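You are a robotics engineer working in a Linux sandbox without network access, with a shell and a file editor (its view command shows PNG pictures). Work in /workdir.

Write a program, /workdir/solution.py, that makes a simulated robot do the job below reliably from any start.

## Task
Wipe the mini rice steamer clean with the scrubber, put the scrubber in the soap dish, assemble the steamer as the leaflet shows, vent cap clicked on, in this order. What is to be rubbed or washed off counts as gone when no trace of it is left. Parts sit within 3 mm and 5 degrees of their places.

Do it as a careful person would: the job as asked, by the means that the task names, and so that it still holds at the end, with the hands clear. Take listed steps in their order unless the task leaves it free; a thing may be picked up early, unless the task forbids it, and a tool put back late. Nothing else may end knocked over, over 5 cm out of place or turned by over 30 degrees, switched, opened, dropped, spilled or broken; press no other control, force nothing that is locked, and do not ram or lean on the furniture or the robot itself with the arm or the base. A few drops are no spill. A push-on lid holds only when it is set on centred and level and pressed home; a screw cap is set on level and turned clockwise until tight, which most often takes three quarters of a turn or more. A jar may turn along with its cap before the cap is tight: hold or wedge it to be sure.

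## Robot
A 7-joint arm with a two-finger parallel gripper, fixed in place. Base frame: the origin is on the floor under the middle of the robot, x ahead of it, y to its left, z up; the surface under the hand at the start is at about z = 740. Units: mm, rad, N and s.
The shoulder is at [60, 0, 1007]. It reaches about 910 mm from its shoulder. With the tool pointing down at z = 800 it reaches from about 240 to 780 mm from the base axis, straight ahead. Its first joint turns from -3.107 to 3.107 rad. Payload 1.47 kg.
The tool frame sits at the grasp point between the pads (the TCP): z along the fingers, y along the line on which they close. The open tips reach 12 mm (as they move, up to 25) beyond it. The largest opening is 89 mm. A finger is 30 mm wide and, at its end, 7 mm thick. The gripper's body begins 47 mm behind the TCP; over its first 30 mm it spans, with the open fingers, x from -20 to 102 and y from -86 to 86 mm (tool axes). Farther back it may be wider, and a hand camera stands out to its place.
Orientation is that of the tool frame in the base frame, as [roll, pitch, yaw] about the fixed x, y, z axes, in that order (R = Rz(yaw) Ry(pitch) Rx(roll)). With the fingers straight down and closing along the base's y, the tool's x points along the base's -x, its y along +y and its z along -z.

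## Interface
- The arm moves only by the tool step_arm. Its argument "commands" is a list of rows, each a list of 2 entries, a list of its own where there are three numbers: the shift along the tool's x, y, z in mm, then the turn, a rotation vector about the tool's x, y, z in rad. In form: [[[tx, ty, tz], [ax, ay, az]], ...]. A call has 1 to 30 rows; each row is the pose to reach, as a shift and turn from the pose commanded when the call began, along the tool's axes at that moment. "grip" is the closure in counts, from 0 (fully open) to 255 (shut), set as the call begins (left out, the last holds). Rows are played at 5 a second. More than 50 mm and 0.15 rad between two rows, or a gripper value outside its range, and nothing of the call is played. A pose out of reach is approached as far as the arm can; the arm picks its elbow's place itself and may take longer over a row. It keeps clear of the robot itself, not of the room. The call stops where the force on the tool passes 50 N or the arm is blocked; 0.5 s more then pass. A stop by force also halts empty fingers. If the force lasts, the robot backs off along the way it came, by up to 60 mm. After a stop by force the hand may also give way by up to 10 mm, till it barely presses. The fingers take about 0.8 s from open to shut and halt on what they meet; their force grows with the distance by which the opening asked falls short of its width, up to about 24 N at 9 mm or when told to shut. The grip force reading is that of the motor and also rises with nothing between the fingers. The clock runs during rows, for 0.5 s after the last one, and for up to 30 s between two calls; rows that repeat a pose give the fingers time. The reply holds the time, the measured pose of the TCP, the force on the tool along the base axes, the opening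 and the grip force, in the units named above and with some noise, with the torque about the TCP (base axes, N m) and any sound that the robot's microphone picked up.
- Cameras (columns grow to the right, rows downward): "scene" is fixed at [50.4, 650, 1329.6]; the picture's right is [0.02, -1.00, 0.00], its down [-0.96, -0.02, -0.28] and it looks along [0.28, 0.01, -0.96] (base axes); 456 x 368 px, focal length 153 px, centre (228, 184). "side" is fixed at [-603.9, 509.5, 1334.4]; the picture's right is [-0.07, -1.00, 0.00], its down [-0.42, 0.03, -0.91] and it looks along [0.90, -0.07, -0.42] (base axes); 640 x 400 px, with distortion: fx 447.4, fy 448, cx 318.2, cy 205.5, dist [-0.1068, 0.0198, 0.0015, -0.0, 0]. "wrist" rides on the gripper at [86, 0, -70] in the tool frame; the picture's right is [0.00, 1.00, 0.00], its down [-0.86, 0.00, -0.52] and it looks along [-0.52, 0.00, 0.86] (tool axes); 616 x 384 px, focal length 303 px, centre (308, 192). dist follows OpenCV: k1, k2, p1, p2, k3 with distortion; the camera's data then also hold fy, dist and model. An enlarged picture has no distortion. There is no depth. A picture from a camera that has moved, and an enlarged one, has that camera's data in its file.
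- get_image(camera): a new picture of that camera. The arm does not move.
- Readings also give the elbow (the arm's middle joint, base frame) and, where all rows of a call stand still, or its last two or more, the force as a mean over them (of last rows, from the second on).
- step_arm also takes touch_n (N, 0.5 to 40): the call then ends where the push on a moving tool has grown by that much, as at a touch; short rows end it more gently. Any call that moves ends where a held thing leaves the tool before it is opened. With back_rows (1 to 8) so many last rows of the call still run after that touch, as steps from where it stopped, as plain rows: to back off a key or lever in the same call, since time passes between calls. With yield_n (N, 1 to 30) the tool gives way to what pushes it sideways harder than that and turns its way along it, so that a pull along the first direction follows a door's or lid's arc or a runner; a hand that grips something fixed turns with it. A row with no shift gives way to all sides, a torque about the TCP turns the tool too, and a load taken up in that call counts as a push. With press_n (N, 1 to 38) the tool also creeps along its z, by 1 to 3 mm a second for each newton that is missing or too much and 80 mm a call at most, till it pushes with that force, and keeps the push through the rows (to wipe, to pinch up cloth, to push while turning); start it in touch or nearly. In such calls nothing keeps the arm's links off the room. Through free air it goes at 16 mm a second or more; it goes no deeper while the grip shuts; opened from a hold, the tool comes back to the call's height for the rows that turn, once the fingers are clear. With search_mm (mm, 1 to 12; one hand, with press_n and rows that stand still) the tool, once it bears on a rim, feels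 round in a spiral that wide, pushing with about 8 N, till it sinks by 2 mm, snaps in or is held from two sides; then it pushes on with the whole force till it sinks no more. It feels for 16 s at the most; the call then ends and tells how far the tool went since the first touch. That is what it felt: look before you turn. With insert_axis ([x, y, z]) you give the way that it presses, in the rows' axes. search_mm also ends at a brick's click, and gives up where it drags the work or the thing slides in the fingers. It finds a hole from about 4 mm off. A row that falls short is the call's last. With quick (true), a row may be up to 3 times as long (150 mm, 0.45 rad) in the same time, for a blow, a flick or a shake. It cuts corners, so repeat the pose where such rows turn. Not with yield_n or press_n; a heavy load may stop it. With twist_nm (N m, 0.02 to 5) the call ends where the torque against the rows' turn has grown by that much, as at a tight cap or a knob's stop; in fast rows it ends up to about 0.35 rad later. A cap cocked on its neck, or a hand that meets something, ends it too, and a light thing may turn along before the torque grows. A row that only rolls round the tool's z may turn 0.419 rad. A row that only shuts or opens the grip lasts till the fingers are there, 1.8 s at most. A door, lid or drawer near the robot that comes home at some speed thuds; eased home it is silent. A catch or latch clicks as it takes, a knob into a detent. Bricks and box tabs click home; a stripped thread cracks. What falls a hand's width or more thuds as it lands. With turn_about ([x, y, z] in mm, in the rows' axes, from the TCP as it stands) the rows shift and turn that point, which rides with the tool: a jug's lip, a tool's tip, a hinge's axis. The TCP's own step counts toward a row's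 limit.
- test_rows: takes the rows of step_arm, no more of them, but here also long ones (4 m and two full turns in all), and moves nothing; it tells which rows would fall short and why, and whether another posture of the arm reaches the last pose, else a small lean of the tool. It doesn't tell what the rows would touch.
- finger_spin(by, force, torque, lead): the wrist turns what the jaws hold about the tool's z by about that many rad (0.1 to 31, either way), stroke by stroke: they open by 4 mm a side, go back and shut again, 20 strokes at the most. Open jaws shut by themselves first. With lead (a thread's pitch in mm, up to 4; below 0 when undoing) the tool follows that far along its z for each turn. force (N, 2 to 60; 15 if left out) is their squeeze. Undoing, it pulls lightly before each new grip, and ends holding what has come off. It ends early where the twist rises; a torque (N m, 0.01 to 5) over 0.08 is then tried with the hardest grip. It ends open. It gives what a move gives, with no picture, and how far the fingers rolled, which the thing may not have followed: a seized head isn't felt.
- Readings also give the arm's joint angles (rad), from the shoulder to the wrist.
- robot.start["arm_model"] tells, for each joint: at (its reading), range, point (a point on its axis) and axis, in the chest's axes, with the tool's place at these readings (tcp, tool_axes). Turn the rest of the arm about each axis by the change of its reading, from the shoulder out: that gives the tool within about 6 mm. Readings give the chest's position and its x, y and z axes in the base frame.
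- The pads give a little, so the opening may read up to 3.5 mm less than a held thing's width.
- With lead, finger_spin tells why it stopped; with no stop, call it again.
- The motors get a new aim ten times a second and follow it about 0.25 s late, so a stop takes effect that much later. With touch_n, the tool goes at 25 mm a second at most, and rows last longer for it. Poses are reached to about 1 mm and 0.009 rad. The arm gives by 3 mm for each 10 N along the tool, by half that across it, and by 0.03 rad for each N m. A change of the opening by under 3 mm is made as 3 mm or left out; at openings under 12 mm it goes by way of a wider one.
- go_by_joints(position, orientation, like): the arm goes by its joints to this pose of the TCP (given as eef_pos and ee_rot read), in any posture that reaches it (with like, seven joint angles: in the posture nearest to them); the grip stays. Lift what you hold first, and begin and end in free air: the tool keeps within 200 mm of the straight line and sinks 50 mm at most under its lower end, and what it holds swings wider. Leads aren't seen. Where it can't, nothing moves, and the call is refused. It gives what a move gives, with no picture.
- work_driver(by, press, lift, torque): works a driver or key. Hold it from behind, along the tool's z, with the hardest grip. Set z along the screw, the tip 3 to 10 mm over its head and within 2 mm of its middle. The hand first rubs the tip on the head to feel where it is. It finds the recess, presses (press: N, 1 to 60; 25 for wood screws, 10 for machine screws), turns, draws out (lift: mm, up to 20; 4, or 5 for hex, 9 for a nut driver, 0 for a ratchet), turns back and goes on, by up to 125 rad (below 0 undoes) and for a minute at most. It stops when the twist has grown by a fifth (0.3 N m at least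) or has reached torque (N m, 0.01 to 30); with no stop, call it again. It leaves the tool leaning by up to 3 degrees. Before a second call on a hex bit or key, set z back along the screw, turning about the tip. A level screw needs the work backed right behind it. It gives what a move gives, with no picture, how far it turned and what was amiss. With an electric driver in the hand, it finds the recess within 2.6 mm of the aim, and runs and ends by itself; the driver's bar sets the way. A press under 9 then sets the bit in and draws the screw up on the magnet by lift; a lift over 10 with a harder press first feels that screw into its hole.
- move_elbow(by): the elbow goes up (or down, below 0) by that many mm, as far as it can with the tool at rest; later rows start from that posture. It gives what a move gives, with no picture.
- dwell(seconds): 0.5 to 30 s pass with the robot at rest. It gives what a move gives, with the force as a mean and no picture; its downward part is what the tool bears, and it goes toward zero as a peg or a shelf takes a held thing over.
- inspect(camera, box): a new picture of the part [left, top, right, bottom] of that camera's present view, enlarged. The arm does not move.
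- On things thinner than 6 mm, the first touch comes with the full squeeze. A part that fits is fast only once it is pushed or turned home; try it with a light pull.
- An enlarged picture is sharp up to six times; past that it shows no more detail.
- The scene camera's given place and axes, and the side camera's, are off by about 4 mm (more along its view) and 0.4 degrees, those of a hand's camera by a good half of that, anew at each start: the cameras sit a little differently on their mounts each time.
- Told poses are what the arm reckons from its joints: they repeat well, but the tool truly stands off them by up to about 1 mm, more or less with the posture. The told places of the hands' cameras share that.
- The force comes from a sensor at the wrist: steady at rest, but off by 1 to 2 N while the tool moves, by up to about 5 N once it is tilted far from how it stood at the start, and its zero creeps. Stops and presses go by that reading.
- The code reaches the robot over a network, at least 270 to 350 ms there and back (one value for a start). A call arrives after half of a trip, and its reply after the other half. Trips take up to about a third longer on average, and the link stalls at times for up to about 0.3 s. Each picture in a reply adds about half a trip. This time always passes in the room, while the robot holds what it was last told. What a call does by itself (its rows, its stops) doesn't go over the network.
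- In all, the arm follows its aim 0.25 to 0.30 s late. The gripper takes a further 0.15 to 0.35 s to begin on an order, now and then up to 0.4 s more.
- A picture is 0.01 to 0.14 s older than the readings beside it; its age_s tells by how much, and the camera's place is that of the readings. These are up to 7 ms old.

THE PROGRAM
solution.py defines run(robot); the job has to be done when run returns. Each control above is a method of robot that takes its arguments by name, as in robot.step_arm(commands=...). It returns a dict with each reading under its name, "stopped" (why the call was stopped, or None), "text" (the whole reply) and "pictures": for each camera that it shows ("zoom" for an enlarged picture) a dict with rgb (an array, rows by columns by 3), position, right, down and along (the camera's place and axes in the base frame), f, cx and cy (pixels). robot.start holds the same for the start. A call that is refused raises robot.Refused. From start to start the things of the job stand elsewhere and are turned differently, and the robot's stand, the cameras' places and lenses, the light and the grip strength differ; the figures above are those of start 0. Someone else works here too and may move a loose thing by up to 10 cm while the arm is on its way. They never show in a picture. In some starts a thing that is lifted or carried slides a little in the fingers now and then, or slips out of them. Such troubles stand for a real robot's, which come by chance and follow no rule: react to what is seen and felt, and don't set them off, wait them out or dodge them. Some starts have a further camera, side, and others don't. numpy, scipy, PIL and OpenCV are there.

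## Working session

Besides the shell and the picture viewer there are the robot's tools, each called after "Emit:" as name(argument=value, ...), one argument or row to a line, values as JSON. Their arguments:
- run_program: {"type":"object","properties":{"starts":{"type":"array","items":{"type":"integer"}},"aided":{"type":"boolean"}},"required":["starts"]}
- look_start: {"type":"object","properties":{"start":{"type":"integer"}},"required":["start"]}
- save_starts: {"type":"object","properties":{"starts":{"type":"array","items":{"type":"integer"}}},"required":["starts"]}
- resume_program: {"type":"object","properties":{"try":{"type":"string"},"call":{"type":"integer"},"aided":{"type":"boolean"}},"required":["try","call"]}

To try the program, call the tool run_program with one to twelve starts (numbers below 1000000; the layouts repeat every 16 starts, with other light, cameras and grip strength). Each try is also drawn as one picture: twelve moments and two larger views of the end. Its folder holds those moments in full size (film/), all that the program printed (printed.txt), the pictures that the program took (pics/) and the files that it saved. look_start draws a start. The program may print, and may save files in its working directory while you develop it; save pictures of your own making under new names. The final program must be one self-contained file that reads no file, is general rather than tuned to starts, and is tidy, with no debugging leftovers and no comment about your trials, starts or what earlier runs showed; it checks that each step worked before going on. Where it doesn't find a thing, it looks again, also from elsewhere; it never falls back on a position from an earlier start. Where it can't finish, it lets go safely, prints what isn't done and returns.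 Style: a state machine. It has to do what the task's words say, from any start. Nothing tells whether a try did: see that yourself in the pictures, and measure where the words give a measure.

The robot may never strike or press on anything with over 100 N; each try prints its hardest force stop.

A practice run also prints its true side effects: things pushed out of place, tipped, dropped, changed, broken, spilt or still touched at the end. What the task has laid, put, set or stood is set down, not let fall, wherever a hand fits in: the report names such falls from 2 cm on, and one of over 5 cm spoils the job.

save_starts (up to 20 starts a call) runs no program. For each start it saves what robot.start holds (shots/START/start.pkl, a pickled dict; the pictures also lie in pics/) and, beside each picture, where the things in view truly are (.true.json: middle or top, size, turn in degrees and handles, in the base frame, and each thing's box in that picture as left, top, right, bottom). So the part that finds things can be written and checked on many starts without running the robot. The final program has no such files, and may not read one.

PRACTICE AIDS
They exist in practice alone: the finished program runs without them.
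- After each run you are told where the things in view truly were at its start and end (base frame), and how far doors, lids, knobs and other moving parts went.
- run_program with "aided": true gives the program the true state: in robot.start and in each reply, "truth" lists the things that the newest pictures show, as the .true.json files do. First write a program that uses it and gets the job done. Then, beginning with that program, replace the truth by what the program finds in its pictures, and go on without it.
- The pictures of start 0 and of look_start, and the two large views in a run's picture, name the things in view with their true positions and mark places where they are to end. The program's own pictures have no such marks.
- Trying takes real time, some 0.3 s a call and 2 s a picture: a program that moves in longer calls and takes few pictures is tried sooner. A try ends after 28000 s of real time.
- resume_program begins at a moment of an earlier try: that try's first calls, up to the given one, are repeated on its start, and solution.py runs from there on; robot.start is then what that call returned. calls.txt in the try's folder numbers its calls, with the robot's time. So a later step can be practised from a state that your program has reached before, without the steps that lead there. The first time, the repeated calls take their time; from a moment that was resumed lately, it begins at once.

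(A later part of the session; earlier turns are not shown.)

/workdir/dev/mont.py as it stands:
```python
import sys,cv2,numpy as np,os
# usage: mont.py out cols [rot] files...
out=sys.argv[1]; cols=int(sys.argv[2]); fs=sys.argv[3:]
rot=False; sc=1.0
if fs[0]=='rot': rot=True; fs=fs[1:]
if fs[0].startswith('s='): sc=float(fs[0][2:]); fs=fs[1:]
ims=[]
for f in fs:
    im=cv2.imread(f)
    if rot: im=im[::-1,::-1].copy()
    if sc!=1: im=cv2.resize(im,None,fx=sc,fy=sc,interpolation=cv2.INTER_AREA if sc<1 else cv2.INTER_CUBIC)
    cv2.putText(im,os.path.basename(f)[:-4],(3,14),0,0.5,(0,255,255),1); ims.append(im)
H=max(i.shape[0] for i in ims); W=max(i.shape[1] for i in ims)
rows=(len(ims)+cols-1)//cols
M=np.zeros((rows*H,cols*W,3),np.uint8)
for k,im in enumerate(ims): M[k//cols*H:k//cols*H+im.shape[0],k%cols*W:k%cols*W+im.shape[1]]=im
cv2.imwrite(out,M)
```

```bash
cd /workdir; cat src/60_job.py
```

```text
# ---------------------------------------------------------------------------------------
# The job, as a state machine
# ---------------------------------------------------------------------------------------

class State(enum.Enum):
    """Each state is carried out by the Job's method of that name, which gives the next one."""
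    SURVEY = 'survey'
    CHOOSE = 'choose'
    SEARCH = 'search'
    RELOCATE = 'relocate'
    PICK = 'pick'
    WIPE = 'wipe'
    SET_DOWN = 'set_down'
    PLACE = 'place'
    PUSH = 'push'
    CHECK = 'check'
    STRAIGHTEN = 'straighten'
    RECOVER = 'recover'
    GIVE_UP = 'give_up'
    DONE = 'done'


SHAPES = [STEAMER, LID, POT, BASKET, RING, DISH, SCRUBBER, PADDLE, HOLDER, CUP, CAP, VALVE]
STRAIGHT_DOWN = 0.54  # the lean of the hand at which its camera looks straight down
MOST_SETBACKS = 16    # for each part
COLLISION = 9         # counts as so many setbacks
# What is tried, one after another, for a part that does not go into its place
NUDGES = [(0, 0, 0), (0, 0, 0), (1.5, 0, 0), (-1.5, 0, 0), (0, 1.5, 0), (0, -1.5, 0)]


def tray_points(picture, chain, z):
    """The middle between the two trays and the middle of each, as a fixed camera shows them."""
    view = View(picture, camera_pose(picture))
    grid = np.meshgrid(np.arange(-150, 900, 8), np.arange(-900, 900, 8), [z])
    points = np.stack(grid, axis=-1).reshape(-1, 3)
    reach = np.linalg.norm((points - chain.shoulder)[:, :2], axis=1)
    points = points[view.shows(points) & (reach > 200) & (reach < 900)]
    red, _, blue = view.sample(view.project(points)[0][None])[0].T
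    points = points[blue > 1.5 * red + 5]
    if len(points) < 200:
        return [chain.shoulder * [1, 1, 0] + 500 * level(azimuth) + UP * z for azimuth in (0.4, 1.1, -0.3)]
    axes = np.linalg.svd(points - points.mean(axis=0), full_matrices=False)[2]
    points = points @ axes.T
    side = points[:, 0] > np.percentile(points[:, 0], (2, 98)).mean()
    ends = [np.percentile(tray, (3, 97), axis=0).mean(axis=0) @ axes
            for tray in (points[side], points[~side])]
    return [(ends[0] + ends[1]) / 2, *ends]


def stains(view, plate):
    """The points of the plate, in its own frame, that are redder than the metal."""
    grid = np.stack(np.meshgrid(*[np.arange(-60, 61.0)] * 2, [0]), axis=-1)[:, :, 0]
    radii = np.linalg.norm(grid, axis=2, keepdims=True)
    points = apply(plate, grid * np.minimum(1, (PLATE_RADIUS - 3) / np.maximum(radii, 1)))
    rgb = cv2.blur(view.sample(view.project(points)[0]), (3, 3))
    redness = np.log((rgb[..., 0] + 5) / (rgb[..., 2] + 5))
    debug_plate(view, rgb, redness - median_filter(redness, 21))
    stained = (redness > np.median(redness) + 0.2) | (redness > median_filter(redness, 21) + 0.04)
    stained &= radii[..., 0] < PLATE_RADIUS - 3
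    stained &= rgb[..., 0] > 0.93 * median_filter(rgb[..., 0], 9)  # not the dark groove in the plate
    return grid[stained][view.shows(points[stained], 5)]


def strokes(spots):
    """A path for the scrubber over spots of the plate. It goes to and fro along y, the way
    in which the pads hold it most firmly, and advances slowly along x."""
    middle = (spots.max(axis=0) + spots.min(axis=0)) / 2
    half_x, half_y, _ = np.maximum(np.ptp(spots, axis=0) / 2 - [10, 5, 0], [2, 13, 0])
    share = np.linspace(0, 1, 30 * max(3, int(half_x * half_y / 200)))
    path = middle + np.c_[half_x * (2 * share - 1),
                          half_y * np.sin(share * len(share) * 9 / half_y), 0 * share]
    return path * np.minimum(1, 38 / np.maximum(np.linalg.norm(path, axis=1, keepdims=True), 1))


class Job:
    def __init__(self, robot):
        self.robot, self.arm = robot, Arm(robot)
        self.camera, self.world = Camera(robot, self.arm), World(self.arm.chain)
        self.lookouts = tray_points(robot.start['pictures']['scene'], self.arm.chain, self.world.table_z)
        self.part = None         # the part that is being dealt with
        self.held = None         # its pose in the tool's frame, while it is in the hand
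        self.taken = None        # the same, as it was at first
        self.origin = None       # its pose before it was picked up
        self.pauses = []         # the free places for a change of grip, where it needs one
        self.last_seen = {}      # where the things that have gone missing were
        self.in_doubt = None     # the steamer or the dish, where it may have been moved
        self.straightenings = 8  # that are left for a leaning part
        self.stain = None        # the points of the plate that were dirty at first
        self.rounds = 0          # of rubbing
        self.clean = False
        self.setbacks, self.misses = collections.Counter(), collections.Counter()

    def run(self):
        state = State.SURVEY
        while state is not State.DONE:
            try:
                state = getattr(self, state.value)()
            except (Trouble, self.robot.Refused) as trouble:
                print(f'{state.value} ({self.part.shape.name if self.part else "start"}): {trouble}')
                self.setbacks[self.part] += COLLISION if self.arm.has_collided() else 1
                state = State.RECOVER
            if state is not State.DONE and self.setbacks[self.part] > MOST_SETBACKS:
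                state = State.GIVE_UP

    # ----- getting about

    def way_up(self, tool):
        """Poses from a given one to one from which the hand and its load pass over everything.
        While they rise, they draw in toward the robot only as far as the reach demands."""
        chain, points, lifted = self.arm.chain, hand(round(self.arm.gap)).points, backed
        if self.held is not None:
            points, lifted = np.vstack([points, apply(self.held, self.part.shape.points)]), raised
        height = self.world.top() + 35 - apply(tool, points)[:, 2].min()
        way, count = [tool], int(np.ceil(height / 20))
        for _ in range(count):
            way.append(chain.drawn_in(lifted(way[-1], height / count), 0.02, 40))
        end = way[-1][:3, 3]
        perch = shifted(way[-1], level(chain.azimuth(end)) * min(0, 620 - chain.radius(end)))
        perch = chain.drawn_in(perch, 0.15, 300)
        return way + line(way[-1], perch, 30) * bool(distance(way[-1], perch) > 3)

    def rise(self):
        way = self.way_up(self.arm.tool)
        if distance(way[0], way[-1]) > 5:
            self.arm.follow(way[1:])

    def go_to(self, tool):
        if np.linalg.norm((tool - self.arm.tool)[:2, 3]) > 30 or angle_between(tool, self.arm.tool) > 0.25:
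            self.rise()
            *way, perch = self.way_up(tool)
            self.arm.swing_to(perch)
            if way:
                self.arm.follow(line(self.arm.tool, way.pop(), 35) + way[::-1])
        if distance(self.arm.tool, tool) > 2 or angle_between(tool, self.arm.tool) > 0.01:
            self.arm.move(tool)

    def go_look(self, point, away, ways):
        """Points the camera at a point in the first of the ways (yaw, lean) that is in reach."""
        for turn, lean in ways:
            tool = self.camera.aim(point, away, self.arm.chain.azimuth(point) + turn, lean)
            if self.arm.chain.posture(tool, 0.08) is not None:
                self.go_to(tool)
                return True
        return False

    # ----- finding things

    def look_for(self, shapes, points, tipped=False):
        """Looks down on one point after another till the shapes have been found."""
        for point in points:
            missing = [shape for shape in shapes if shape not in self.world.poses]
            if missing and self.go_look(point, 420, [(0, STRAIGHT_DOWN), (0, 0.27), (0, 0)]):
                view = self.camera.wide(self.world.others(), balance=True)
                for shape in missing:
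                    z = self.world.table_z + 2 * (shape is not STEAMER)
                    fits = [found for found in detect(shape, view, z, tipped)
                            if found.good(0.9) or self.world.clearance(shape, found.pose) > -4]
                    if fits:
                        where = max(fits, key=lambda found: found.share).pose
                        if shape is DISH:  # too flat to show its height, and never on a tray
                            where = raised(where, z - where[2, 3])
                        self.world.poses[shape] = where
                        view.screens.append((shape, where))
        return all(shape in self.world.poses for shape in shapes)

    def further_lookouts(self):
        outward = level(self.arm.chain.azimuth(self.lookouts[0]))
        return [point + outward * by for by in (-130, 130) for point in self.lookouts]

    def calibrate(self):
        """Looks at the steamer from several sides, to place both it and the camera."""
        guess, views = self.world.poses.pop(STEAMER), []
        for way in (-1.57, STRAIGHT_DOWN), (-1.75, 0), (1.75, 0), (0, STRAIGHT_DOWN):
            if self.go_look(apply(guess, UP * DECK_Z), 230, [way]):
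                views.append(self.camera.wide())
        if len(views) > 2:
            guess = fit_resting(STEAMER, guess, views[-1], 8).pose
            found = self.camera.calibrate(STEAMER, guess, views)
            if found.good(0.8):
                self.world.poses[STEAMER], self.world.table_z = found.pose, found.pose[2, 3]
                return
        raise Trouble('the steamer does not show clearly')

    def lose(self, shape, why):
        self.last_seen[shape] = apply(self.world.poses.pop(shape), shape.middle)
        raise Trouble(f'the {shape.name} {why}')

    def find_tipped(self, guess, view):
        """Ends a step whose part is not as it was thought to be: it stands askew, or is gone."""
        shape = self.part.shape
        lowest, table_z = apply(guess, shape.points)[:, 2].min(), self.world.table_z
        found = fit_tipped(shape, guess, view, lowest if lowest > table_z + 20 else table_z + 2, 16)
        if not found.good(0.8) or np.linalg.norm(tipping(found.pose)) < 0.03:
            self.lose(shape, 'is no longer where it was')
        self.world.poses[shape] = found.pose
        raise Trouble('it stands askew')

    def give_back(self, why):
        self.pauses = [(0, self.origin)]
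        raise Trouble(why)

    def picture_of(self, shape, where, margin):
        screens = self.world.others(shape)
        if self.held is not None and shape is not self.part.shape:
            screens.append((self.part.shape, self.arm.tool @ self.held))
        return self.camera.close_up(apply(where, shape.points), margin, screens)

    def measure_held(self):
        """Finds how the part sits in the fingers now, and tells how far it has slid."""
        self.arm.rest()
        if not self.grips():
            raise Trouble('it has slipped out of the fingers')
        part, tool = self.part, self.arm.tool
        pinch = np.array([0, 0, fingertip(self.arm.gap) - part.depth])
        guess, pads = tool @ self.held, tool @ pose(pinch)
        view = self.picture_of(part.shape, guess, 15 + 100 * part.sag)
        found = None
        for reach, pitches in (14, [0]), (24, np.arange(-5, 6) * 0.06):
            guesses = [pads @ pose(turn=(sag, pitch, 0)) @ inverse(pads) @ guess
                       for sag in np.arange(-part.sag, part.sag + 0.01, 0.05) for pitch in pitches]
            guesses = [guess] + scan(part.shape, guesses, view, reach, tool[:3, [0, 2]].T)[:3]
            other = best_fit(part.shape, guesses, view, (4, 0.5, 4, part.sag / 2 + 0.015, 0.03, 0.015), pads)
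            if found is None or other.good(found.share + 0.12, 15):
                found = other
            if found.good(0.8, 15):
                break
        if not found.good(0.5, 15):
            self.give_back('it does not show clearly in the hand')
        self.held = inverse(tool) @ found.pose
        if (apply(self.held @ inverse(self.taken), pinch) - pinch)[2] > 13:
            self.give_back('it has slid too far')
        slid = apply(found.pose, part.shape.points) - apply(guess, part.shape.points)
        return np.linalg.norm(slid, axis=1).max()

    def measure_base(self, shape, spread):
        """Finds again the thing that is to take the part."""
        guess = self.world.poses[shape]
        found = fit(shape, guess, [self.picture_of(shape, guess, 10)],
                    (spread, spread, 0.4, 0, 0, spread / 100 if shape.symmetry else 0), 2 * spread)
        if found.good(0.5):
            self.world.update(shape, found.pose)
        elif found.count > 15 and found.share < 0.35:
            self.in_doubt = root_of(shape)
            raise Trouble(f'the {shape.name} is no longer where it was')

    # ----- handling

    def grips(self):
        return abs(self.arm.gap - self.part.width) < 6

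    def lower(self, goal, force):
        """Lowers the held part till it touches; tells how far over the goal that is."""
        self.arm.slide(raised(goal, -6) @ inverse(self.held), 3, touch_n=force)
        if not self.grips():
            raise Trouble('it has slipped out of the fingers')
        return (self.arm.tool @ self.held - goal)[2, 3]

    def let_go(self):
        arm, part = self.arm, self.part
        self.world.poses[part.shape] = arm.tool @ self.held
        dip = abs(arm.tool[2, 1]) * part.spare / 2  # of the lower finger as it opens
        if part.drop and dip > 2:
            arm.move(raised(arm.tool, dip))
        self.held = None
        arm.set_gap(part.width + part.spare)

    def carry_on(self):
        """The state that comes next for the part in the hand."""
        if self.pauses or self.in_doubt:
            return State.SET_DOWN
        return State.WIPE if self.part.shape is SCRUBBER and not self.clean else State.PLACE

    def nearest_seat(self):
        part, world = self.part, self.world
        return min((world.poses[part.base] @ seat for seat in world.seats(part)),
                   key=lambda seat: angle_between(seat, world.poses[part.shape]))

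    # ----- the states

    def survey(self):
        """Finds the steamer, calibrates the camera on it, and finds the other things."""
        if not self.look_for([STEAMER], self.lookouts + self.further_lookouts()):
            raise Trouble('the steamer is not to be seen')
        self.calibrate()
        self.look_for(SHAPES, self.lookouts + self.further_lookouts())
        self.world.note_area()
        return State.CHOOSE

    def choose(self):
        """Turns to the first part that is not in its place yet."""
        to_do = [part for part in PARTS if part not in self.world.placed]
        if not to_do:
            self.rise()
            print('The steamer is clean and assembled.')
            return State.DONE
        self.part = to_do[0]
        if self.part.shape not in self.world.poses or self.part.base not in self.world.poses:
            return State.SEARCH
        return State.RELOCATE if self.in_doubt else State.PICK

    def search(self):
        """Looks for a missing thing where it was last seen, and then all over the table."""
        wanted = [shape for shape in (self.part.shape, self.part.base) if shape not in self.world.poses]
        points = [self.last_seen[shape] for shape in wanted if shape in self.last_seen]
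        aside = 50 * level(2.4 * self.setbacks[self.part])
        self.arm.set_gap(Arm.OPEN)
        points += [point + aside for point in self.lookouts + self.further_lookouts()]
        if not self.look_for(wanted, points, tipped=self.setbacks[self.part] > 1):
            raise Trouble('not to be seen')
        return State.CHOOSE

    def relocate(self):
        """Finds the steamer, with all that sits on it, or the dish near where it was."""
        root = self.in_doubt
        whole, guess = self.world.assembly(root), self.world.poses[root]
        self.arm.set_gap(Arm.OPEN)
        for way in (0, STRAIGHT_DOWN), (-1.2, 0.27), (1.2, 0.27), (0, 0):
            if self.go_look(apply(guess, UP * whole.height), 330, [way]):
                view = self.camera.wide()
                fits = [fit_resting(whole, where, view, 16) for where in scan(
                    whole, [turned(whole, guess, UP * yaw) for yaw in (0, 0.4, -0.4)], view, 110)]
                found = max(fits, key=lambda found: found.share)
                on_table = raised(found.pose, (guess - found.pose)[2, 3])
                found = fit(whole, on_table, [view], (2, 2, 0, 0, 0, 0.02), 2)
                if found.good(0.7):
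                    self.world.update(root, found.pose)
                    self.in_doubt = None
                    return State.CHOOSE
        raise Trouble(f'the {root.name} is not to be seen')

    def pick(self):
        """Measures the part twice on the way down, takes it, and sees that it is held."""
        part, arm, world = self.part, self.arm, self.world
        shape, where = part.shape, world.poses[part.shape]
        tool, self.pauses = world.plan(part)
        if tool is None:
            self.lose(shape, 'cannot be taken where it is')
        grasp = inverse(where) @ tool
        fingertips_z = apply(tool, hand(round(part.opening)).points)[:, 2].min()
        over = apply(where, shape.points)[:, 2].max() + 12 - fingertips_z

        arm.set_gap(part.opening)
        self.go_to(backed(tool, 100))
        far = self.picture_of(shape, where, 20)
        tips, turns = min(np.linalg.norm(tipping(where)), 0.03), bool(shape.symmetry)
        spread = (6, 6, 2.5, tips, tips, 0.1 * turns)
        first = right_way_round(shape, fit(shape, where, [far], spread, 6), far, spread)
        if not first.good(0.6):
            self.find_tipped(where, far)
        if angle_between(where, first.pose) > PI / 2:
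            world.poses[shape] = first.pose
            raise Trouble('it stands the other way round')
        arm.move(backed(first.pose @ grasp, over))
        near = self.picture_of(shape, first.pose, 10)
        spread = (2, 2, 1.5, tips, tips, 0.03 * turns)
        second = fit(shape, first.pose, [near], spread, 3)
        if not second.good(0.55):
            self.find_tipped(first.pose, near)
        if distance(first.pose, second.pose) < 3:
            second = fit(shape, second.pose, [far, near], spread, 1.5)
        world.poses[shape] = where = second.pose
        on_table = apply(where, shape.points)[:, 2].min() < world.table_z + 12
        if on_table:
            self.origin = where
            if tilt_of(where) < 0.02:
                world.vacated[shape] = where[:3, 3]

        tool = where @ grasp
        arm.align(backed(tool, over))
        if not arm.slide(tool, 4, touch_n=5):
            if distance(arm.tool, tool) > 3:
                world.shunned.append(tool)
                self.lose(shape, 'is in the way of the fingers')
            arm.move(backed(arm.tool, 1.5))
        arm.set_gap(0)
        if not self.grips():
            world.shunned.append(tool)
            self.lose(shape, 'is not between the fingers')
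        if part.clicks and not on_table and arm.has_clicked():  # it has gone home after all
            arm.set_gap(part.opening)
            world.placed.append(part)
            return State.CHOOSE
        self.held = self.taken = inverse(arm.tool) @ world.poses.pop(shape)
        arm.move(raised(arm.tool, 30), 10)
        self.measure_held()
        self.rise()
        return self.carry_on()

    def wipe(self):
        """One look at the plate, and one round of rubbing unless it has come clean."""
        steamer = self.world.poses[STEAMER]
        yaw = self.arm.chain.azimuth(steamer[:3, 3])
        plate = upright(apply(steamer, UP * PLATE_Z), yaw)
        self.go_to(tool_pose(apply(plate, (-85, 80, 310)), yaw, lean_toward(yaw, 0.18)))
        self.measure_base(STEAMER, 2.5)
        plate[:3, 3] = apply(self.world.poses[STEAMER], UP * PLATE_Z)
        spots = stains(self.camera.close_up(apply(plate, circle(PLATE_RADIUS, 0)), 8,
                                            [(SCRUBBER, self.arm.tool @ self.held)]), plate)
        if self.rounds >= 2 and len(spots) < 4:
            self.clean = True
            return self.carry_on()
        if self.rounds >= 4 + self.setbacks[self.part]:
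            raise Trouble('the stain does not come off')
        if self.stain is None:
            self.stain = spots if len(spots) > 50 else circle(PLATE_RADIUS, 0)
        path = strokes(np.vstack([self.stain, spots]))

        def hand_at(point):
            tool = tool_pose((0, 0, 0), yaw)
            tool = pose(turn=swing((tool @ self.held)[:3, 2], UP)) @ tool
            return shifted(tool, apply(plate, point) - (tool @ self.held)[:3, 3])

        self.go_to(raised(hand_at(path[0]), 100))
        self.measure_held()
        self.arm.move(raised(hand_at(path[0]), 100))
        self.arm.slide(raised(hand_at(path[0]), 12), 5, touch_n=6)
        if abs(self.lower(hand_at(path[0]) @ self.held, 3)) > 10:
            raise Trouble('it does not reach the plate')
        for first in range(0, len(path), 30):
            height = (self.arm.tool - hand_at(path[0]))[2, 3]
            if not self.arm.play([raised(hand_at(point), height) for point in path[first:first + 30]],
                                 press_n=6):
                raise Trouble('it is caught on something')
        self.rounds += 1
        self.arm.move(raised(self.arm.tool, 25), 10)
        return State.WIPE

    def set_down(self):
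        """Sets the part down on the table, to take it again in another way or later."""
        cost, goal = self.world.best_pause(self.part, self.held, self.pauses)
        if cost == np.inf:
            goal = self.origin
        self.go_to(raised(goal, 50) @ inverse(self.held))
        leeway = 35
        with contextlib.suppress(Trouble):  # where it does not show, the touch alone has to do
            self.measure_held()
            leeway = 12
        if self.lower(goal, 3) > leeway:
            raise Trouble('something is in the way')
        self.let_go()
        self.world.poses[self.part.shape] = goal
        self.setbacks[self.part] += 1
        return State.CHOOSE

    def place(self):
        """Lines the part up over its place, lowers it by touch, and lets go once it is in."""
        part, arm, world = self.part, self.arm, self.world
        cost, seat = world.best_seat(part, self.held)
        if cost == np.inf:
            self.give_back('its place is out of reach with this grip')

        def over_seat(height):
            return raised(world.poses[part.base] @ seat, height) @ inverse(self.held)

        hover = part.hover
        while hover > part.entry + 10 and arm.chain.posture(over_seat(hover), 0.04) is None:
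            hover -= 4
        self.go_to(over_seat(hover))
        self.measure_base(part.base, 2.5)
        self.measure_held()
        for _ in range(3):
            arm.move(over_seat(part.entry + 6), 10)
            if self.measure_held() < 2.5:
                break
        self.measure_base(part.base, 0.7)
        aside = apply(upright((0, 0, 0), lean_and_yaw(arm.tool)[1]), NUDGES[self.misses[part] % len(NUDGES)])
        aside -= part.creep * (world.poses[part.base] @ seat)[:3, 1]
        aside[:2] += part.centre * (world.poses[STEAMER] - world.poses[part.base])[:2, 3]
        arm.align(shifted(over_seat(part.entry + 6), aside))
        arm.sounds.clear()
        goal = shifted(world.poses[part.base] @ seat, aside)
        short = self.lower(goal, 4)
        if short < -3.5:  # it has been pushed up between the pads
            self.measure_held()
            short = (arm.tool @ self.held - goal)[2, 3]
            if short > 2:
                short = self.lower(goal, 4)
        debug(f'short by {short:.1f}')
        if not -4.5 < short < part.drop + 4:
            self.misses[part] += 1
            self.in_doubt = None if self.misses[part] % 4 else root_of(part.base)
            raise Trouble('it does not go into its place')
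        self.let_go()
        return State.PUSH if part.clicks else State.STRAIGHTEN if part.leans else State.CHECK

    def push(self):
        """Presses on the part with shut fingers, ever harder, till it is heard to snap home."""
        part, arm = self.part, self.arm
        top = apply(self.world.poses[part.shape], UP * part.shape.height)
        tool = tool_pose(top + UP * fingertip(0), lean_and_yaw(arm.tool)[1])
        arm.move(raised(arm.tool, 28))
        arm.set_gap(12)
        for force in (12, 20, 28, 36):
            arm.move(raised(tool, 8))
            arm.align(raised(tool, 8))
            arm.slide(raised(tool, -5), 2, touch_n=3)
            arm.play([arm.tool] * 8, press_n=force)
            arm.move(raised(tool, 30))  # it may snap only as the push eases
            if arm.has_clicked():
                self.world.placed.append(part)
                return State.CHOOSE
        raise Trouble('it does not click')

    def check(self):
        """Sees whether the part that was let go sits in its place."""
        part, world, shape, seat = self.part, self.world, self.part.shape, self.nearest_seat()
        leans = (0, 0.035, -0.035, 0.07, -0.07) if part.leans else (0,)
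        guesses = [seat @ pose(turn=(0, lean, 0)) for lean in leans]
        spread = (2, 2, 2, 0.03, 0.03, 0.03 * bool(shape.symmetry))
        self.arm.move(backed(self.arm.tool, 55))
        found = best_fit(shape, guesses, self.picture_of(shape, seat, 15), spread)
        for turn in 0, 1.2, -1.2:
            if not found.good() and self.go_look(apply(seat, shape.middle), 270, [(turn, 0.27), (turn, 0)]):
                found = best_fit(shape, guesses, self.picture_of(shape, seat, 15), spread)
        if not found.good():
            self.lose(shape, 'is not to be seen in its place')
        away = apply(found.pose, shape.middle) - apply(seat, shape.middle)
        aside = np.linalg.norm(away[:2])
        debug(f'away {aside:.1f},{away[2]:.1f}', (inverse(world.poses[part.base]) @ found.pose)[:3, 3].round(1), np.degrees(turn_of(inverse(seat) @ found.pose)).round(1), round(found.share, 2))
        world.poses[shape] = found.pose
        if part.leans and 1.8 < aside < 8 and self.straightenings > 0:
            return State.STRAIGHTEN
        if aside > part.play or abs(away[2]) > 3 or angle_between(seat, found.pose) > 0.085:
            raise Trouble('it does not sit right')
        world.poses[shape] = shifted(seat, away)
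        world.placed.append(part)
        return State.CHOOSE

    def straighten(self):
        """Shuts the pads on the flat sides of a part that leans in its place."""
        arm, shape, seat, gap = self.arm, self.part.shape, self.nearest_seat(), 40
        top = apply(seat, UP * (shape.height - 10))
        tools = [tool_pose(top, yaw_of(seat) + side * PI / 2) for side in (1, -1)]
        cost, tool = cheapest([(self.world.cost(tool, gap, 50, shape), tool) for tool in tools])
        self.straightenings = self.straightenings - 1 if cost < np.inf else 0
        if cost == np.inf:
            return State.CHECK
        self.go_to(raised(tool, 50))
        arm.set_gap(gap)
        if not arm.slide(tool, 4, touch_n=4):
            raise Trouble('it is in the way of the fingers')
        arm.rest()
        arm.align(tool)
        arm.set_gap(0)
        arm.set_gap(arm.gap + 3.3)  # it comes to rest while it cannot yet tip
        arm.set_gap(gap)
        return State.CHECK

    def recover(self):
        """Goes on with a part that is still held; otherwise frees the hand and starts the step anew."""
        arm, part, world = self.arm, self.part, self.world
        arm.rest()
        if self.held is not None and self.grips():
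            return self.carry_on()
        lost, self.held = self.held, None
        if part is not None:
            arm.set_gap(max(arm.gap, part.width + part.spare))
        if lost is not None:
            where = arm.tool @ lost
            self.last_seen[part.shape] = np.r_[where[:2, 3], world.table_z]
            to_seat = (world.poses[part.base] @ part.seat - where)[:3, 3]
            if np.linalg.norm(to_seat[:2]) < 15 and self.carry_on() is State.PLACE:  # it may be in place
                world.poses[part.shape] = raised(where, to_seat[2])
                if not part.clicks:
                    return State.CHECK
        self.rise()
        return State.SURVEY if world.area is None else State.CHOOSE

    def give_up(self):
        """Puts back what is in the hand, and draws the hand clear."""
        with contextlib.suppress(Trouble, self.robot.Refused):
            if self.held is not None and self.grips():
                self.go_to(raised(self.origin, 100) @ inverse(self.held))
                self.lower(raised(self.origin, -10), 3)
        with contextlib.suppress(Trouble, self.robot.Refused):
            self.arm.set_gap(self.arm.gap + 12)
            self.held = None
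            self.rise()
        left = [f'placing the {part.shape.name}' for part in PARTS if part not in self.world.placed]
        print('Not done:', ', '.join(['wiping the steamer'] * (not self.clean) + left))
        return State.DONE


def run(robot):
    Job(robot).run()
```

```bash
cd /workdir; cat src/20_shapes.py; cat dev/flip3.py; cat mk.sh
```

```text
# ---------------------------------------------------------------------------------------
# The shapes of the things. Each has its origin in the middle of its foot, z up.
# ---------------------------------------------------------------------------------------

def circle(radius, z, at=(0, 0)):
    angles = np.linspace(0, 2 * PI, 72 if radius > 30 else 36, endpoint=False)
    return np.c_[at[0] + radius * np.cos(angles), at[1] + radius * np.sin(angles),
                 np.full(len(angles), z)]


def lathe(*profile, at=(0, 0)):
    """The points of a round body, from its (radius, z) pairs."""
    return np.vstack([circle(radius, z, at) for radius, z in profile])


def rectangle(x0, x1, y0, y1, z):
    return np.array([[x0, y0, z], [x1, y0, z], [x1, y1, z], [x0, y1, z]], float)


def block(x0, x1, y0, y1, z0, z1):
    return np.vstack([rectangle(x0, x1, y0, y1, z0), rectangle(x0, x1, y0, y1, z1)])


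def rounded(half_x, half_y, radius, z):
    points = circle(radius, z)
    quadrant = np.sign(np.roll(points, -1, 0) + points)[:, :2]
    points[:, :2] += quadrant * [half_x - radius, half_y - radius]
    return points


def slab(half_outline, thickness):
    """A flat upright piece, from the (y, z) pairs of half of its outline."""
    return np.array([[x * thickness / 2, side * y, z] for y, z in half_outline
                     for side in (1, -1) for x in (1, -1)])


def ball(centre, radius):
    rings = [(radius * np.cos(a), radius * np.sin(a)) for a in np.radians(range(-75, 90, 30))]
    return lathe(*rings)[::3] + centre


class Solid:
    """A convex body. If opaque it hides what lies behind it; if outlined its outline shows."""

    def __init__(self, *points, outlined=True, opaque=True):
        points = np.vstack(points)
        hull = ConvexHull(points)
        self.points, self.faces = points[hull.vertices], points[hull.simplices]
        self.planes = np.unique(hull.equations.round(4), axis=0)
        self.outlined, self.opaque = outlined, opaque

    def hides(self, points, eye, margin):
        """Which points cannot be seen from eye, with the body grown by margin."""
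        if not self.opaque:
            return np.zeros(len(points), bool)
        a = points @ self.planes[:, :3].T + self.planes[:, 3] - margin
        b = self.planes[:, :3] @ eye + self.planes[:, 3] - margin
        t = a / np.where(np.abs(a - b) < 1e-9, 1e-9, a - b)
        enter = np.where(a > b, t, 0).max(axis=1)
        leave = np.where(a < b, t, 1).min(axis=1)
        return np.maximum(enter, 0) < np.minimum(leave, 1)

    def distances(self, points):
        return (points @ self.planes[:, :3].T + self.planes[:, 3]).max(axis=1)

    def skin(self):
        """Points all over the surface, some 6 mm apart."""
        a, b, c = self.faces.transpose(1, 0, 2)
        areas = np.linalg.norm(np.cross(b - a, c - a), axis=1) / 2
        chance = np.random.default_rng(0)
        chosen = chance.choice(len(areas), int(areas.sum() / 36), p=areas / areas.sum())
        weights = chance.dirichlet(np.ones(3), len(chosen))
        return np.vstack([self.points, np.einsum('nk,nkx->nx', weights, self.faces[chosen])])


def bulk(*points):
    """A body whose outline is too soft or too faint to go by."""
    return Solid(*points, outlined=False)


def wall(inner, outer, z0, z1):
    """A ring wall, in convex pieces."""
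    rings = [circle(radius, z)[::6] for radius in (inner / np.cos(PI / 12), outer) for z in (z0, z1)]
    return [bulk(*[ring[[i - 1, i]] for ring in rings]) for i in range(12)]


class Rim:
    """A sharp closed edge. With a window, it shows only through that other loop; with near,
    only on the side toward the camera. bright is 1 or -1 where its inner side is the brighter
    or the darker one."""

    def __init__(self, points, bright=0, window=None, near=False):
        self.points, self.bright, self.window, self.near = points, bright, window, near


class Shape:
    """spots: for each colour, points that show it. symmetry: how often the shape repeats in a
    turn (0: round). shade: what a change of brightness counts at its edges, beside one of hue.
    hollow: the radius of the opening in its top. lies: whether it rests on its side.
    lookalike: another pose, in its own frame, in which most of its edges are the same."""

    def __init__(self, name, solids, rims=(), spots=None, symmetry=0, shade=0.5, hollow=0, lies=False,
                 lookalike=None):
        self.name, self.solids, self.rims, self.hollow = name, solids, rims, hollow
        self.spots = {colour: np.array(points, float) for colour, points in (spots or {}).items()}
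        self.symmetry, self.shade, self.lookalike = symmetry, shade, lookalike
        self.points = np.vstack([solid.points for solid in solids])
        self.radius = np.hypot(self.points[:, 0], self.points[:, 1]).max()
        self.height = self.points[:, 2].max()
        self.size = max(self.radius, self.height / 2)
        self.middle = UP * self.height / 2
        rest = pose(turn=(0, lies * PI / 2, 0)) @ pose(-self.middle)
        self.rest = raised(rest, -apply(rest, self.points)[:, 2].min())

    def skin(self):
        points = np.vstack([solid.skin() for solid in self.solids if solid.opaque])
        return points[np.hypot(points[:, 0], points[:, 1]) >= self.hollow]


DECK_Z, PLATE_Z = 120.5, 45.2
WELL_RADIUS, PLATE_RADIUS = 69.5, 55.8

# The steamer's x points to the pocket for the drip cup, its y to the fork for the lid's tab.
STEAMER = Shape(
    'steamer',
    [bulk(lathe((80, 6), (91, 30), (91, DECK_Z - 1))),
     bulk(block(89, 124.3, -29.8, 29.8, 55.5, 78.7)),
     bulk(block(-30, 30, -99, -85, 25, 85)),
     Solid(block(-118.5, -94, -19.5, 19.5, 53.3, 55.5)),
     Solid(block(-102.3, -98.9, -10.8, 10.8, 55.5, 87.9), rectangle(-101.5, -100.5, -6.2, 6.2, 96.1)),
     bulk(block(-18.5, -13, 93.3, 106, 112, 138)), bulk(block(13, 18.5, 93.3, 106, 112, 138))],
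    [Rim(circle(WELL_RADIUS, DECK_Z), -1), Rim(circle(91.7, 126.1)),
     Rim(rectangle(-18.5, -15.9, 93.3, 106, 143.2), 1), Rim(rectangle(15.9, 18.5, 93.3, 106, 143.2), 1),
     Rim(rectangle(94.1, 121.7, -27, 27, 78.7), -1), Rim(rectangle(85, 124.3, -29.8, 29.8, 78.7), 1)],
    {'cream': circle(79, DECK_Z)[::6], 'dark': circle(64, DECK_Z)[::6]},
    symmetry=1, shade=0.8, hollow=WELL_RADIUS)

SCRUBBER = Shape(
    'scrubber',
    [Solid(lathe((8, 86.5), (11.8, 91.9), (11.8, 124.6), (8.1, 129.3))),
     Solid(lathe((8, 26), (8, 87.5))),
     Solid(lathe((22.7, 0), (22.9, 13), (22.9, 18.7), (8, 30)))],
    spots={'green': [(0, 0, z) for z in (35, 65, 100, 115, 128)]}, shade=0.25)

DISH = Shape(
    'soap dish', [Solid(rounded(52.5, 32.1, 16.5, 0), rounded(55, 35.1, 16.5, 12.4))],
    spots={'yellow': [(x, y, 6) for x in (-40, 0, 40) for y in (-20, 20)]}, symmetry=2, shade=0.2)

POT = Shape(
    'pot', [bulk(lathe((58, 0), (67, 9), (67, 84))), Solid(lathe((73.6, 84.1), (73.6, 86.4)))],
    [Rim(circle(64.8, 86.4), -1)],
    {'dark': lathe((69, 86.4), (50, 86.4), (25, 86.4))[::9]}, shade=0.8, hollow=64.8)

BASKET = Shape(
    'basket', [Solid(lathe((72.8, 31.9), (72.8, 34.4))), bulk(lathe((50, 0), (62, 32)))],
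    [Rim(circle(60.4, 34.4), -1), Rim(circle(7.9, 34.4), 1)],
    {'white': np.vstack([circle(66.5, 34.4)[::6], [(0, 0, 34.4)]])}, shade=0.8, hollow=60.4)

RING = Shape(
    'sealing ring',
    [Solid(lathe((83.7, 0), (85.4, 1.7), (85.4, 14.4), (83.7, 16.1)), opaque=False),
     *wall(77, 84.5, 1, 15)],
    [Rim(circle(76.2, 14), window=circle(76.3, 1.8)), Rim(circle(76.2, 1.8), window=circle(76.3, 14))],
    {'orange': circle(80.8, 14)[::6]}, shade=0.2)

# The lid's y points to its tab.
SOCKET, HANDLE_Y = (0, 41.9), -16.4
LID = Shape(
    'lid',
    [Solid(lathe((92, 5.2), (91.7, 15.5), (89, 20.2), (82, 24), (70, 27), (40, 30.5), (5, 31.5))),
     Solid(block(-11.6, 11.6, 88, 105.2, 5.8, 12.8)),
     Solid(*[ball((side * x, HANDLE_Y, z), 6.8) for x, z in ((24, 56.5), (31, 49), (34.5, 32))
             for side in (1, -1)]),
     bulk(lathe((14.3, 28), (14.3, 40.3), at=SOCKET))],
    [Rim(circle(11.5, 40.6, SOCKET), -1), Rim(circle(14.3, 40.6, SOCKET), 1)],
    {'cream': lathe((80, 24), (58, 28))[::6]}, symmetry=1, shade=0.7)

VALVE = Shape(
    'valve', [Solid(lathe((7.8, 0), (9.22, 1.4), (9.22, 19.3), (7.9, 20.6)))],
    spots={'red': [(0, 0, 10), (3, 0, 18), (-3, 0, 18)]}, shade=0.2)

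CAP = Shape(
    'vent cap', [Solid(lathe((18.9, 0), (18.9, 26.6)))], [Rim(circle(18.9, 26.6))],
    {'grey': circle(15, 26.6)[::6]})

CUP = Shape(
    'drip cup', [Solid(rounded(11.3, 25.1, 4.4, 1), rounded(10, 23, 4.4, 0), rounded(12.9, 25.8, 4.4, 47.8))],
    [Rim(rounded(11.2, 24.1, 2.7, 47.8), -1, near=True), Rim(rounded(12.8, 25.7, 4.4, 47.8), 1, near=True)],
    {'teal': [(0, y, z) for y in (-16, 0, 16) for z in (15, 32)]}, symmetry=2, shade=0.3)

# The holder's x points to its channel, which takes the steamer's rail.
HOLDER = Shape(
    'paddle holder',
    [Solid(block(-11.7, 3.15, -29.8, 29.8, 0.2, 54.9)),
     bulk(block(3.15, 11.1, 12.2, 14.9, 0.2, 54.9)), Solid(block(8.3, 11.1, 5.5, 14.9, 0.2, 54.9)),
     bulk(block(3.15, 11.1, -14.9, -12.2, 0.2, 54.9)), Solid(block(8.3, 11.1, -14.9, -5.5, 0.2, 54.9))],
    [Rim(rectangle(-8.7, 0.4, -27, 27, 54.9), -1),
     Rim(rectangle(-11.7, 3.15, -29.8, 29.8, 54.9), 1, near=True),
     Rim(rectangle(8.3, 11.1, 5.5, 14.9, 54.9), 1, near=True),
     Rim(rectangle(8.3, 11.1, -14.9, -5.5, 54.9), 1, near=True)],
    {'slate': [(-4, y, z) for y in (-20, 0, 20) for z in (30, 52)]}, symmetry=1, shade=0.7,
    lookalike=upright((-8.55, 0, 0), PI))

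# The paddle stands on the tip of its blade, as it does in the holder.
PADDLE = Shape(
    'paddle',
    [Solid(slab([(13.7, 0.5), (17.6, 2.3), (21.3, 5.8), (24.7, 10), (24.7, 57.6), (8, 74.6)], 4.9)),
     Solid(slab([(8, 71.9), (9.7, 151.6), (8.2, 156.6), (4.7, 159.6)], 9.5),
           slab([(6.2, 71.9), (7.9, 149.8), (6.4, 154.8), (2.9, 157.8)], 13.2))],
    spots={'white': [(0, 0, 15), (0, 14, 35), (0, -14, 35)] + [(0, 0, z) for z in (55, 90, 120, 148)]},
    symmetry=2, lies=True)


def fingertip(gap):
    """How far the fingers reach beyond the TCP at an opening."""
    return 25 - 13 * (max(gap - 15, 0) / 74) ** 2.3


@functools.cache
def hand(gap, whole=True):
    """The gripper in the tool's frame, or its fingers alone."""
    tip, y = fingertip(gap), gap / 2
    knuckle_y, knuckle_z = 53 + 0.39 * gap, -35 - 0.38 * gap
    solids = []
    for side in ([1, 1, 1], [1, -1, 1]):
        solids += [
            bulk(block(-15, 15, y, y + 6.5, tip - 42, tip) * side),
            bulk(rectangle(-15, 15, y + 1, y + 12.5, tip - 10) * side,
                 rectangle(-15, 15, y + 1, y + 14, tip - 30) * side),
            bulk(rectangle(-15, 15, y + 1, y + 14, tip - 30) * side,
                 block(-15, 15, y + 2, y + 22, tip - 50, tip - 38) * side),
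            bulk(rectangle(-9, 9, y + 2, y + 22, tip - 38) * side, rectangle(-9, 9, 20, 50, -75) * side,
                 block(-9, 9, knuckle_y - 5, knuckle_y, knuckle_z - 8, knuckle_z + 5) * side)]
    if whole:
        solids += [bulk(rectangle(-24, 24, -51, 51, -47), block(-45, 45, -60, 60, -260, -160)),
                   bulk(block(-54, -25, -18, 18, -122, -80)),
                   bulk(block(72, 108, -14, 14, -100, -60), rectangle(30, 40, -5, 5, -130))]
    return Shape('hand', solids)


import sys,glob,pickle,json,os,importlib.util
def mod(f):
    sp=importlib.util.spec_from_file_location(f[:-3].replace('/','_'),f); m=importlib.util.module_from_spec(sp); sys.modules[sp.name]=m; sp.loader.exec_module(m); return m
A,B=mod('dev/final_a.py'),mod('solution.py')
import numpy as np,cv2
H={1:(289,461,-20),2:(319,392,-15),3:(45,570,32),4:(7,583,26),5:(260,285,-14),6:(275,345,-17),7:(365,389,-17),8:(-51,604,22),9:(19,578,28),10:(-51,573,30),11:(-51,573,30),12:(20,565,29),13:(55,467,30),14:(0,639,26),15:(55,467,30),0:(23,644,30)}
for r in sys.argv[1:]:
    s=int(r.split('start')[-1]); x,y,yaw=H[s%16]; T=A.upright((x,y,744),np.radians(yaw))
    for f in sorted(glob.glob(r+'/pics/0[0-5]*_wrist.png'))[1:]:
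        j=json.load(open(f[:-3]+'json')); j['rgb']=cv2.imread(f)[...,::-1].copy()
        if j['along'][2]>-.93 or j['position'][2]<1120: continue
        g=A.white_balance(j['rgb']); v=A.View(j,A.camera_pose(j),g)
        if A.share_in_view(A.HOLDER,T,v)<.85: continue
        o=[]
        for M in A,B:
            fs=M.detect(M.HOLDER,M.View(j,M.camera_pose(j),g),741)
            if not fs: o.append('none'); continue
            b=max(fs,key=lambda f:f.share); e=np.degrees(A.angle_between(b.pose,T)); d=np.linalg.norm((b.pose-T)[:2,3])
            o.append('%.2f d%.0f a%.0f%s'%(b.share,d,e,' BAD' if e>20 or d>7 else ''))
        if o!=['none','none']: print(s,f[-13:-10],' -> '.join(o),flush=True)
#!/bin/bash
cd /workdir
if [ "$1" = final ]; then cat src/*.py | grep -v "^ *debug" > solution.py; else cat src/*.py dev/logged.py dev/hooks.py $@ > solution.py; fi
python -m py_compile solution.py && python -m pyflakes solution.py 2>/dev/null | grep -v -i "redefin\|imported but" ; true
```

```bash
cd /workdir; rm -f v/a.png; python dev/mont.py v/a.png 3 s=0.8 runs/045_start5121/pics/000_wrist.png runs/045_start5121/pics/007_wrist.png runs/045_start5121/pics/011_wrist.png runs/045_start5121/pics/017_wrist.png runs/045_start5121/pics/022_wrist.png runs/045_start5121/pics/026_wrist.png; head -40 runs/045_start5121/calls.txt
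```

```text
1 1.7 s move_elbow
2 8.6 s step_arm
3 12.3 s step_arm
4 13.6 s dwell
5 13.9 s get_image
6 17.9 s step_arm
7 19.2 s dwell
8 19.6 s get_image
9 24.6 s step_arm
10 26.0 s step_arm
11 27.4 s dwell
12 27.7 s get_image
13 29.4 s move_elbow
14 32.3 s step_arm
15 33.7 s dwell
16 34.0 s get_image
17 37.4 s step_arm
18 38.7 s dwell
19 39.1 s get_image
20 44.5 s step_arm
21 46.3 s dwell
22 46.8 s get_image
23 48.3 s move_elbow
24 52.2 s step_arm
25 53.5 s dwell
26 54.0 s get_image
27 58.4 s step_arm
28 60.3 s step_arm
29 61.7 s dwell
30 62.0 s get_image
31 67.1 s step_arm
32 68.9 s go_by_joints
33 70.2 s dwell
34 70.6 s get_image
35 73.9 s step_arm
36 75.3 s dwell
37 75.6 s get_image
38 79.8 s step_arm
39 81.1 s dwell
40 81.5 s get_image
```

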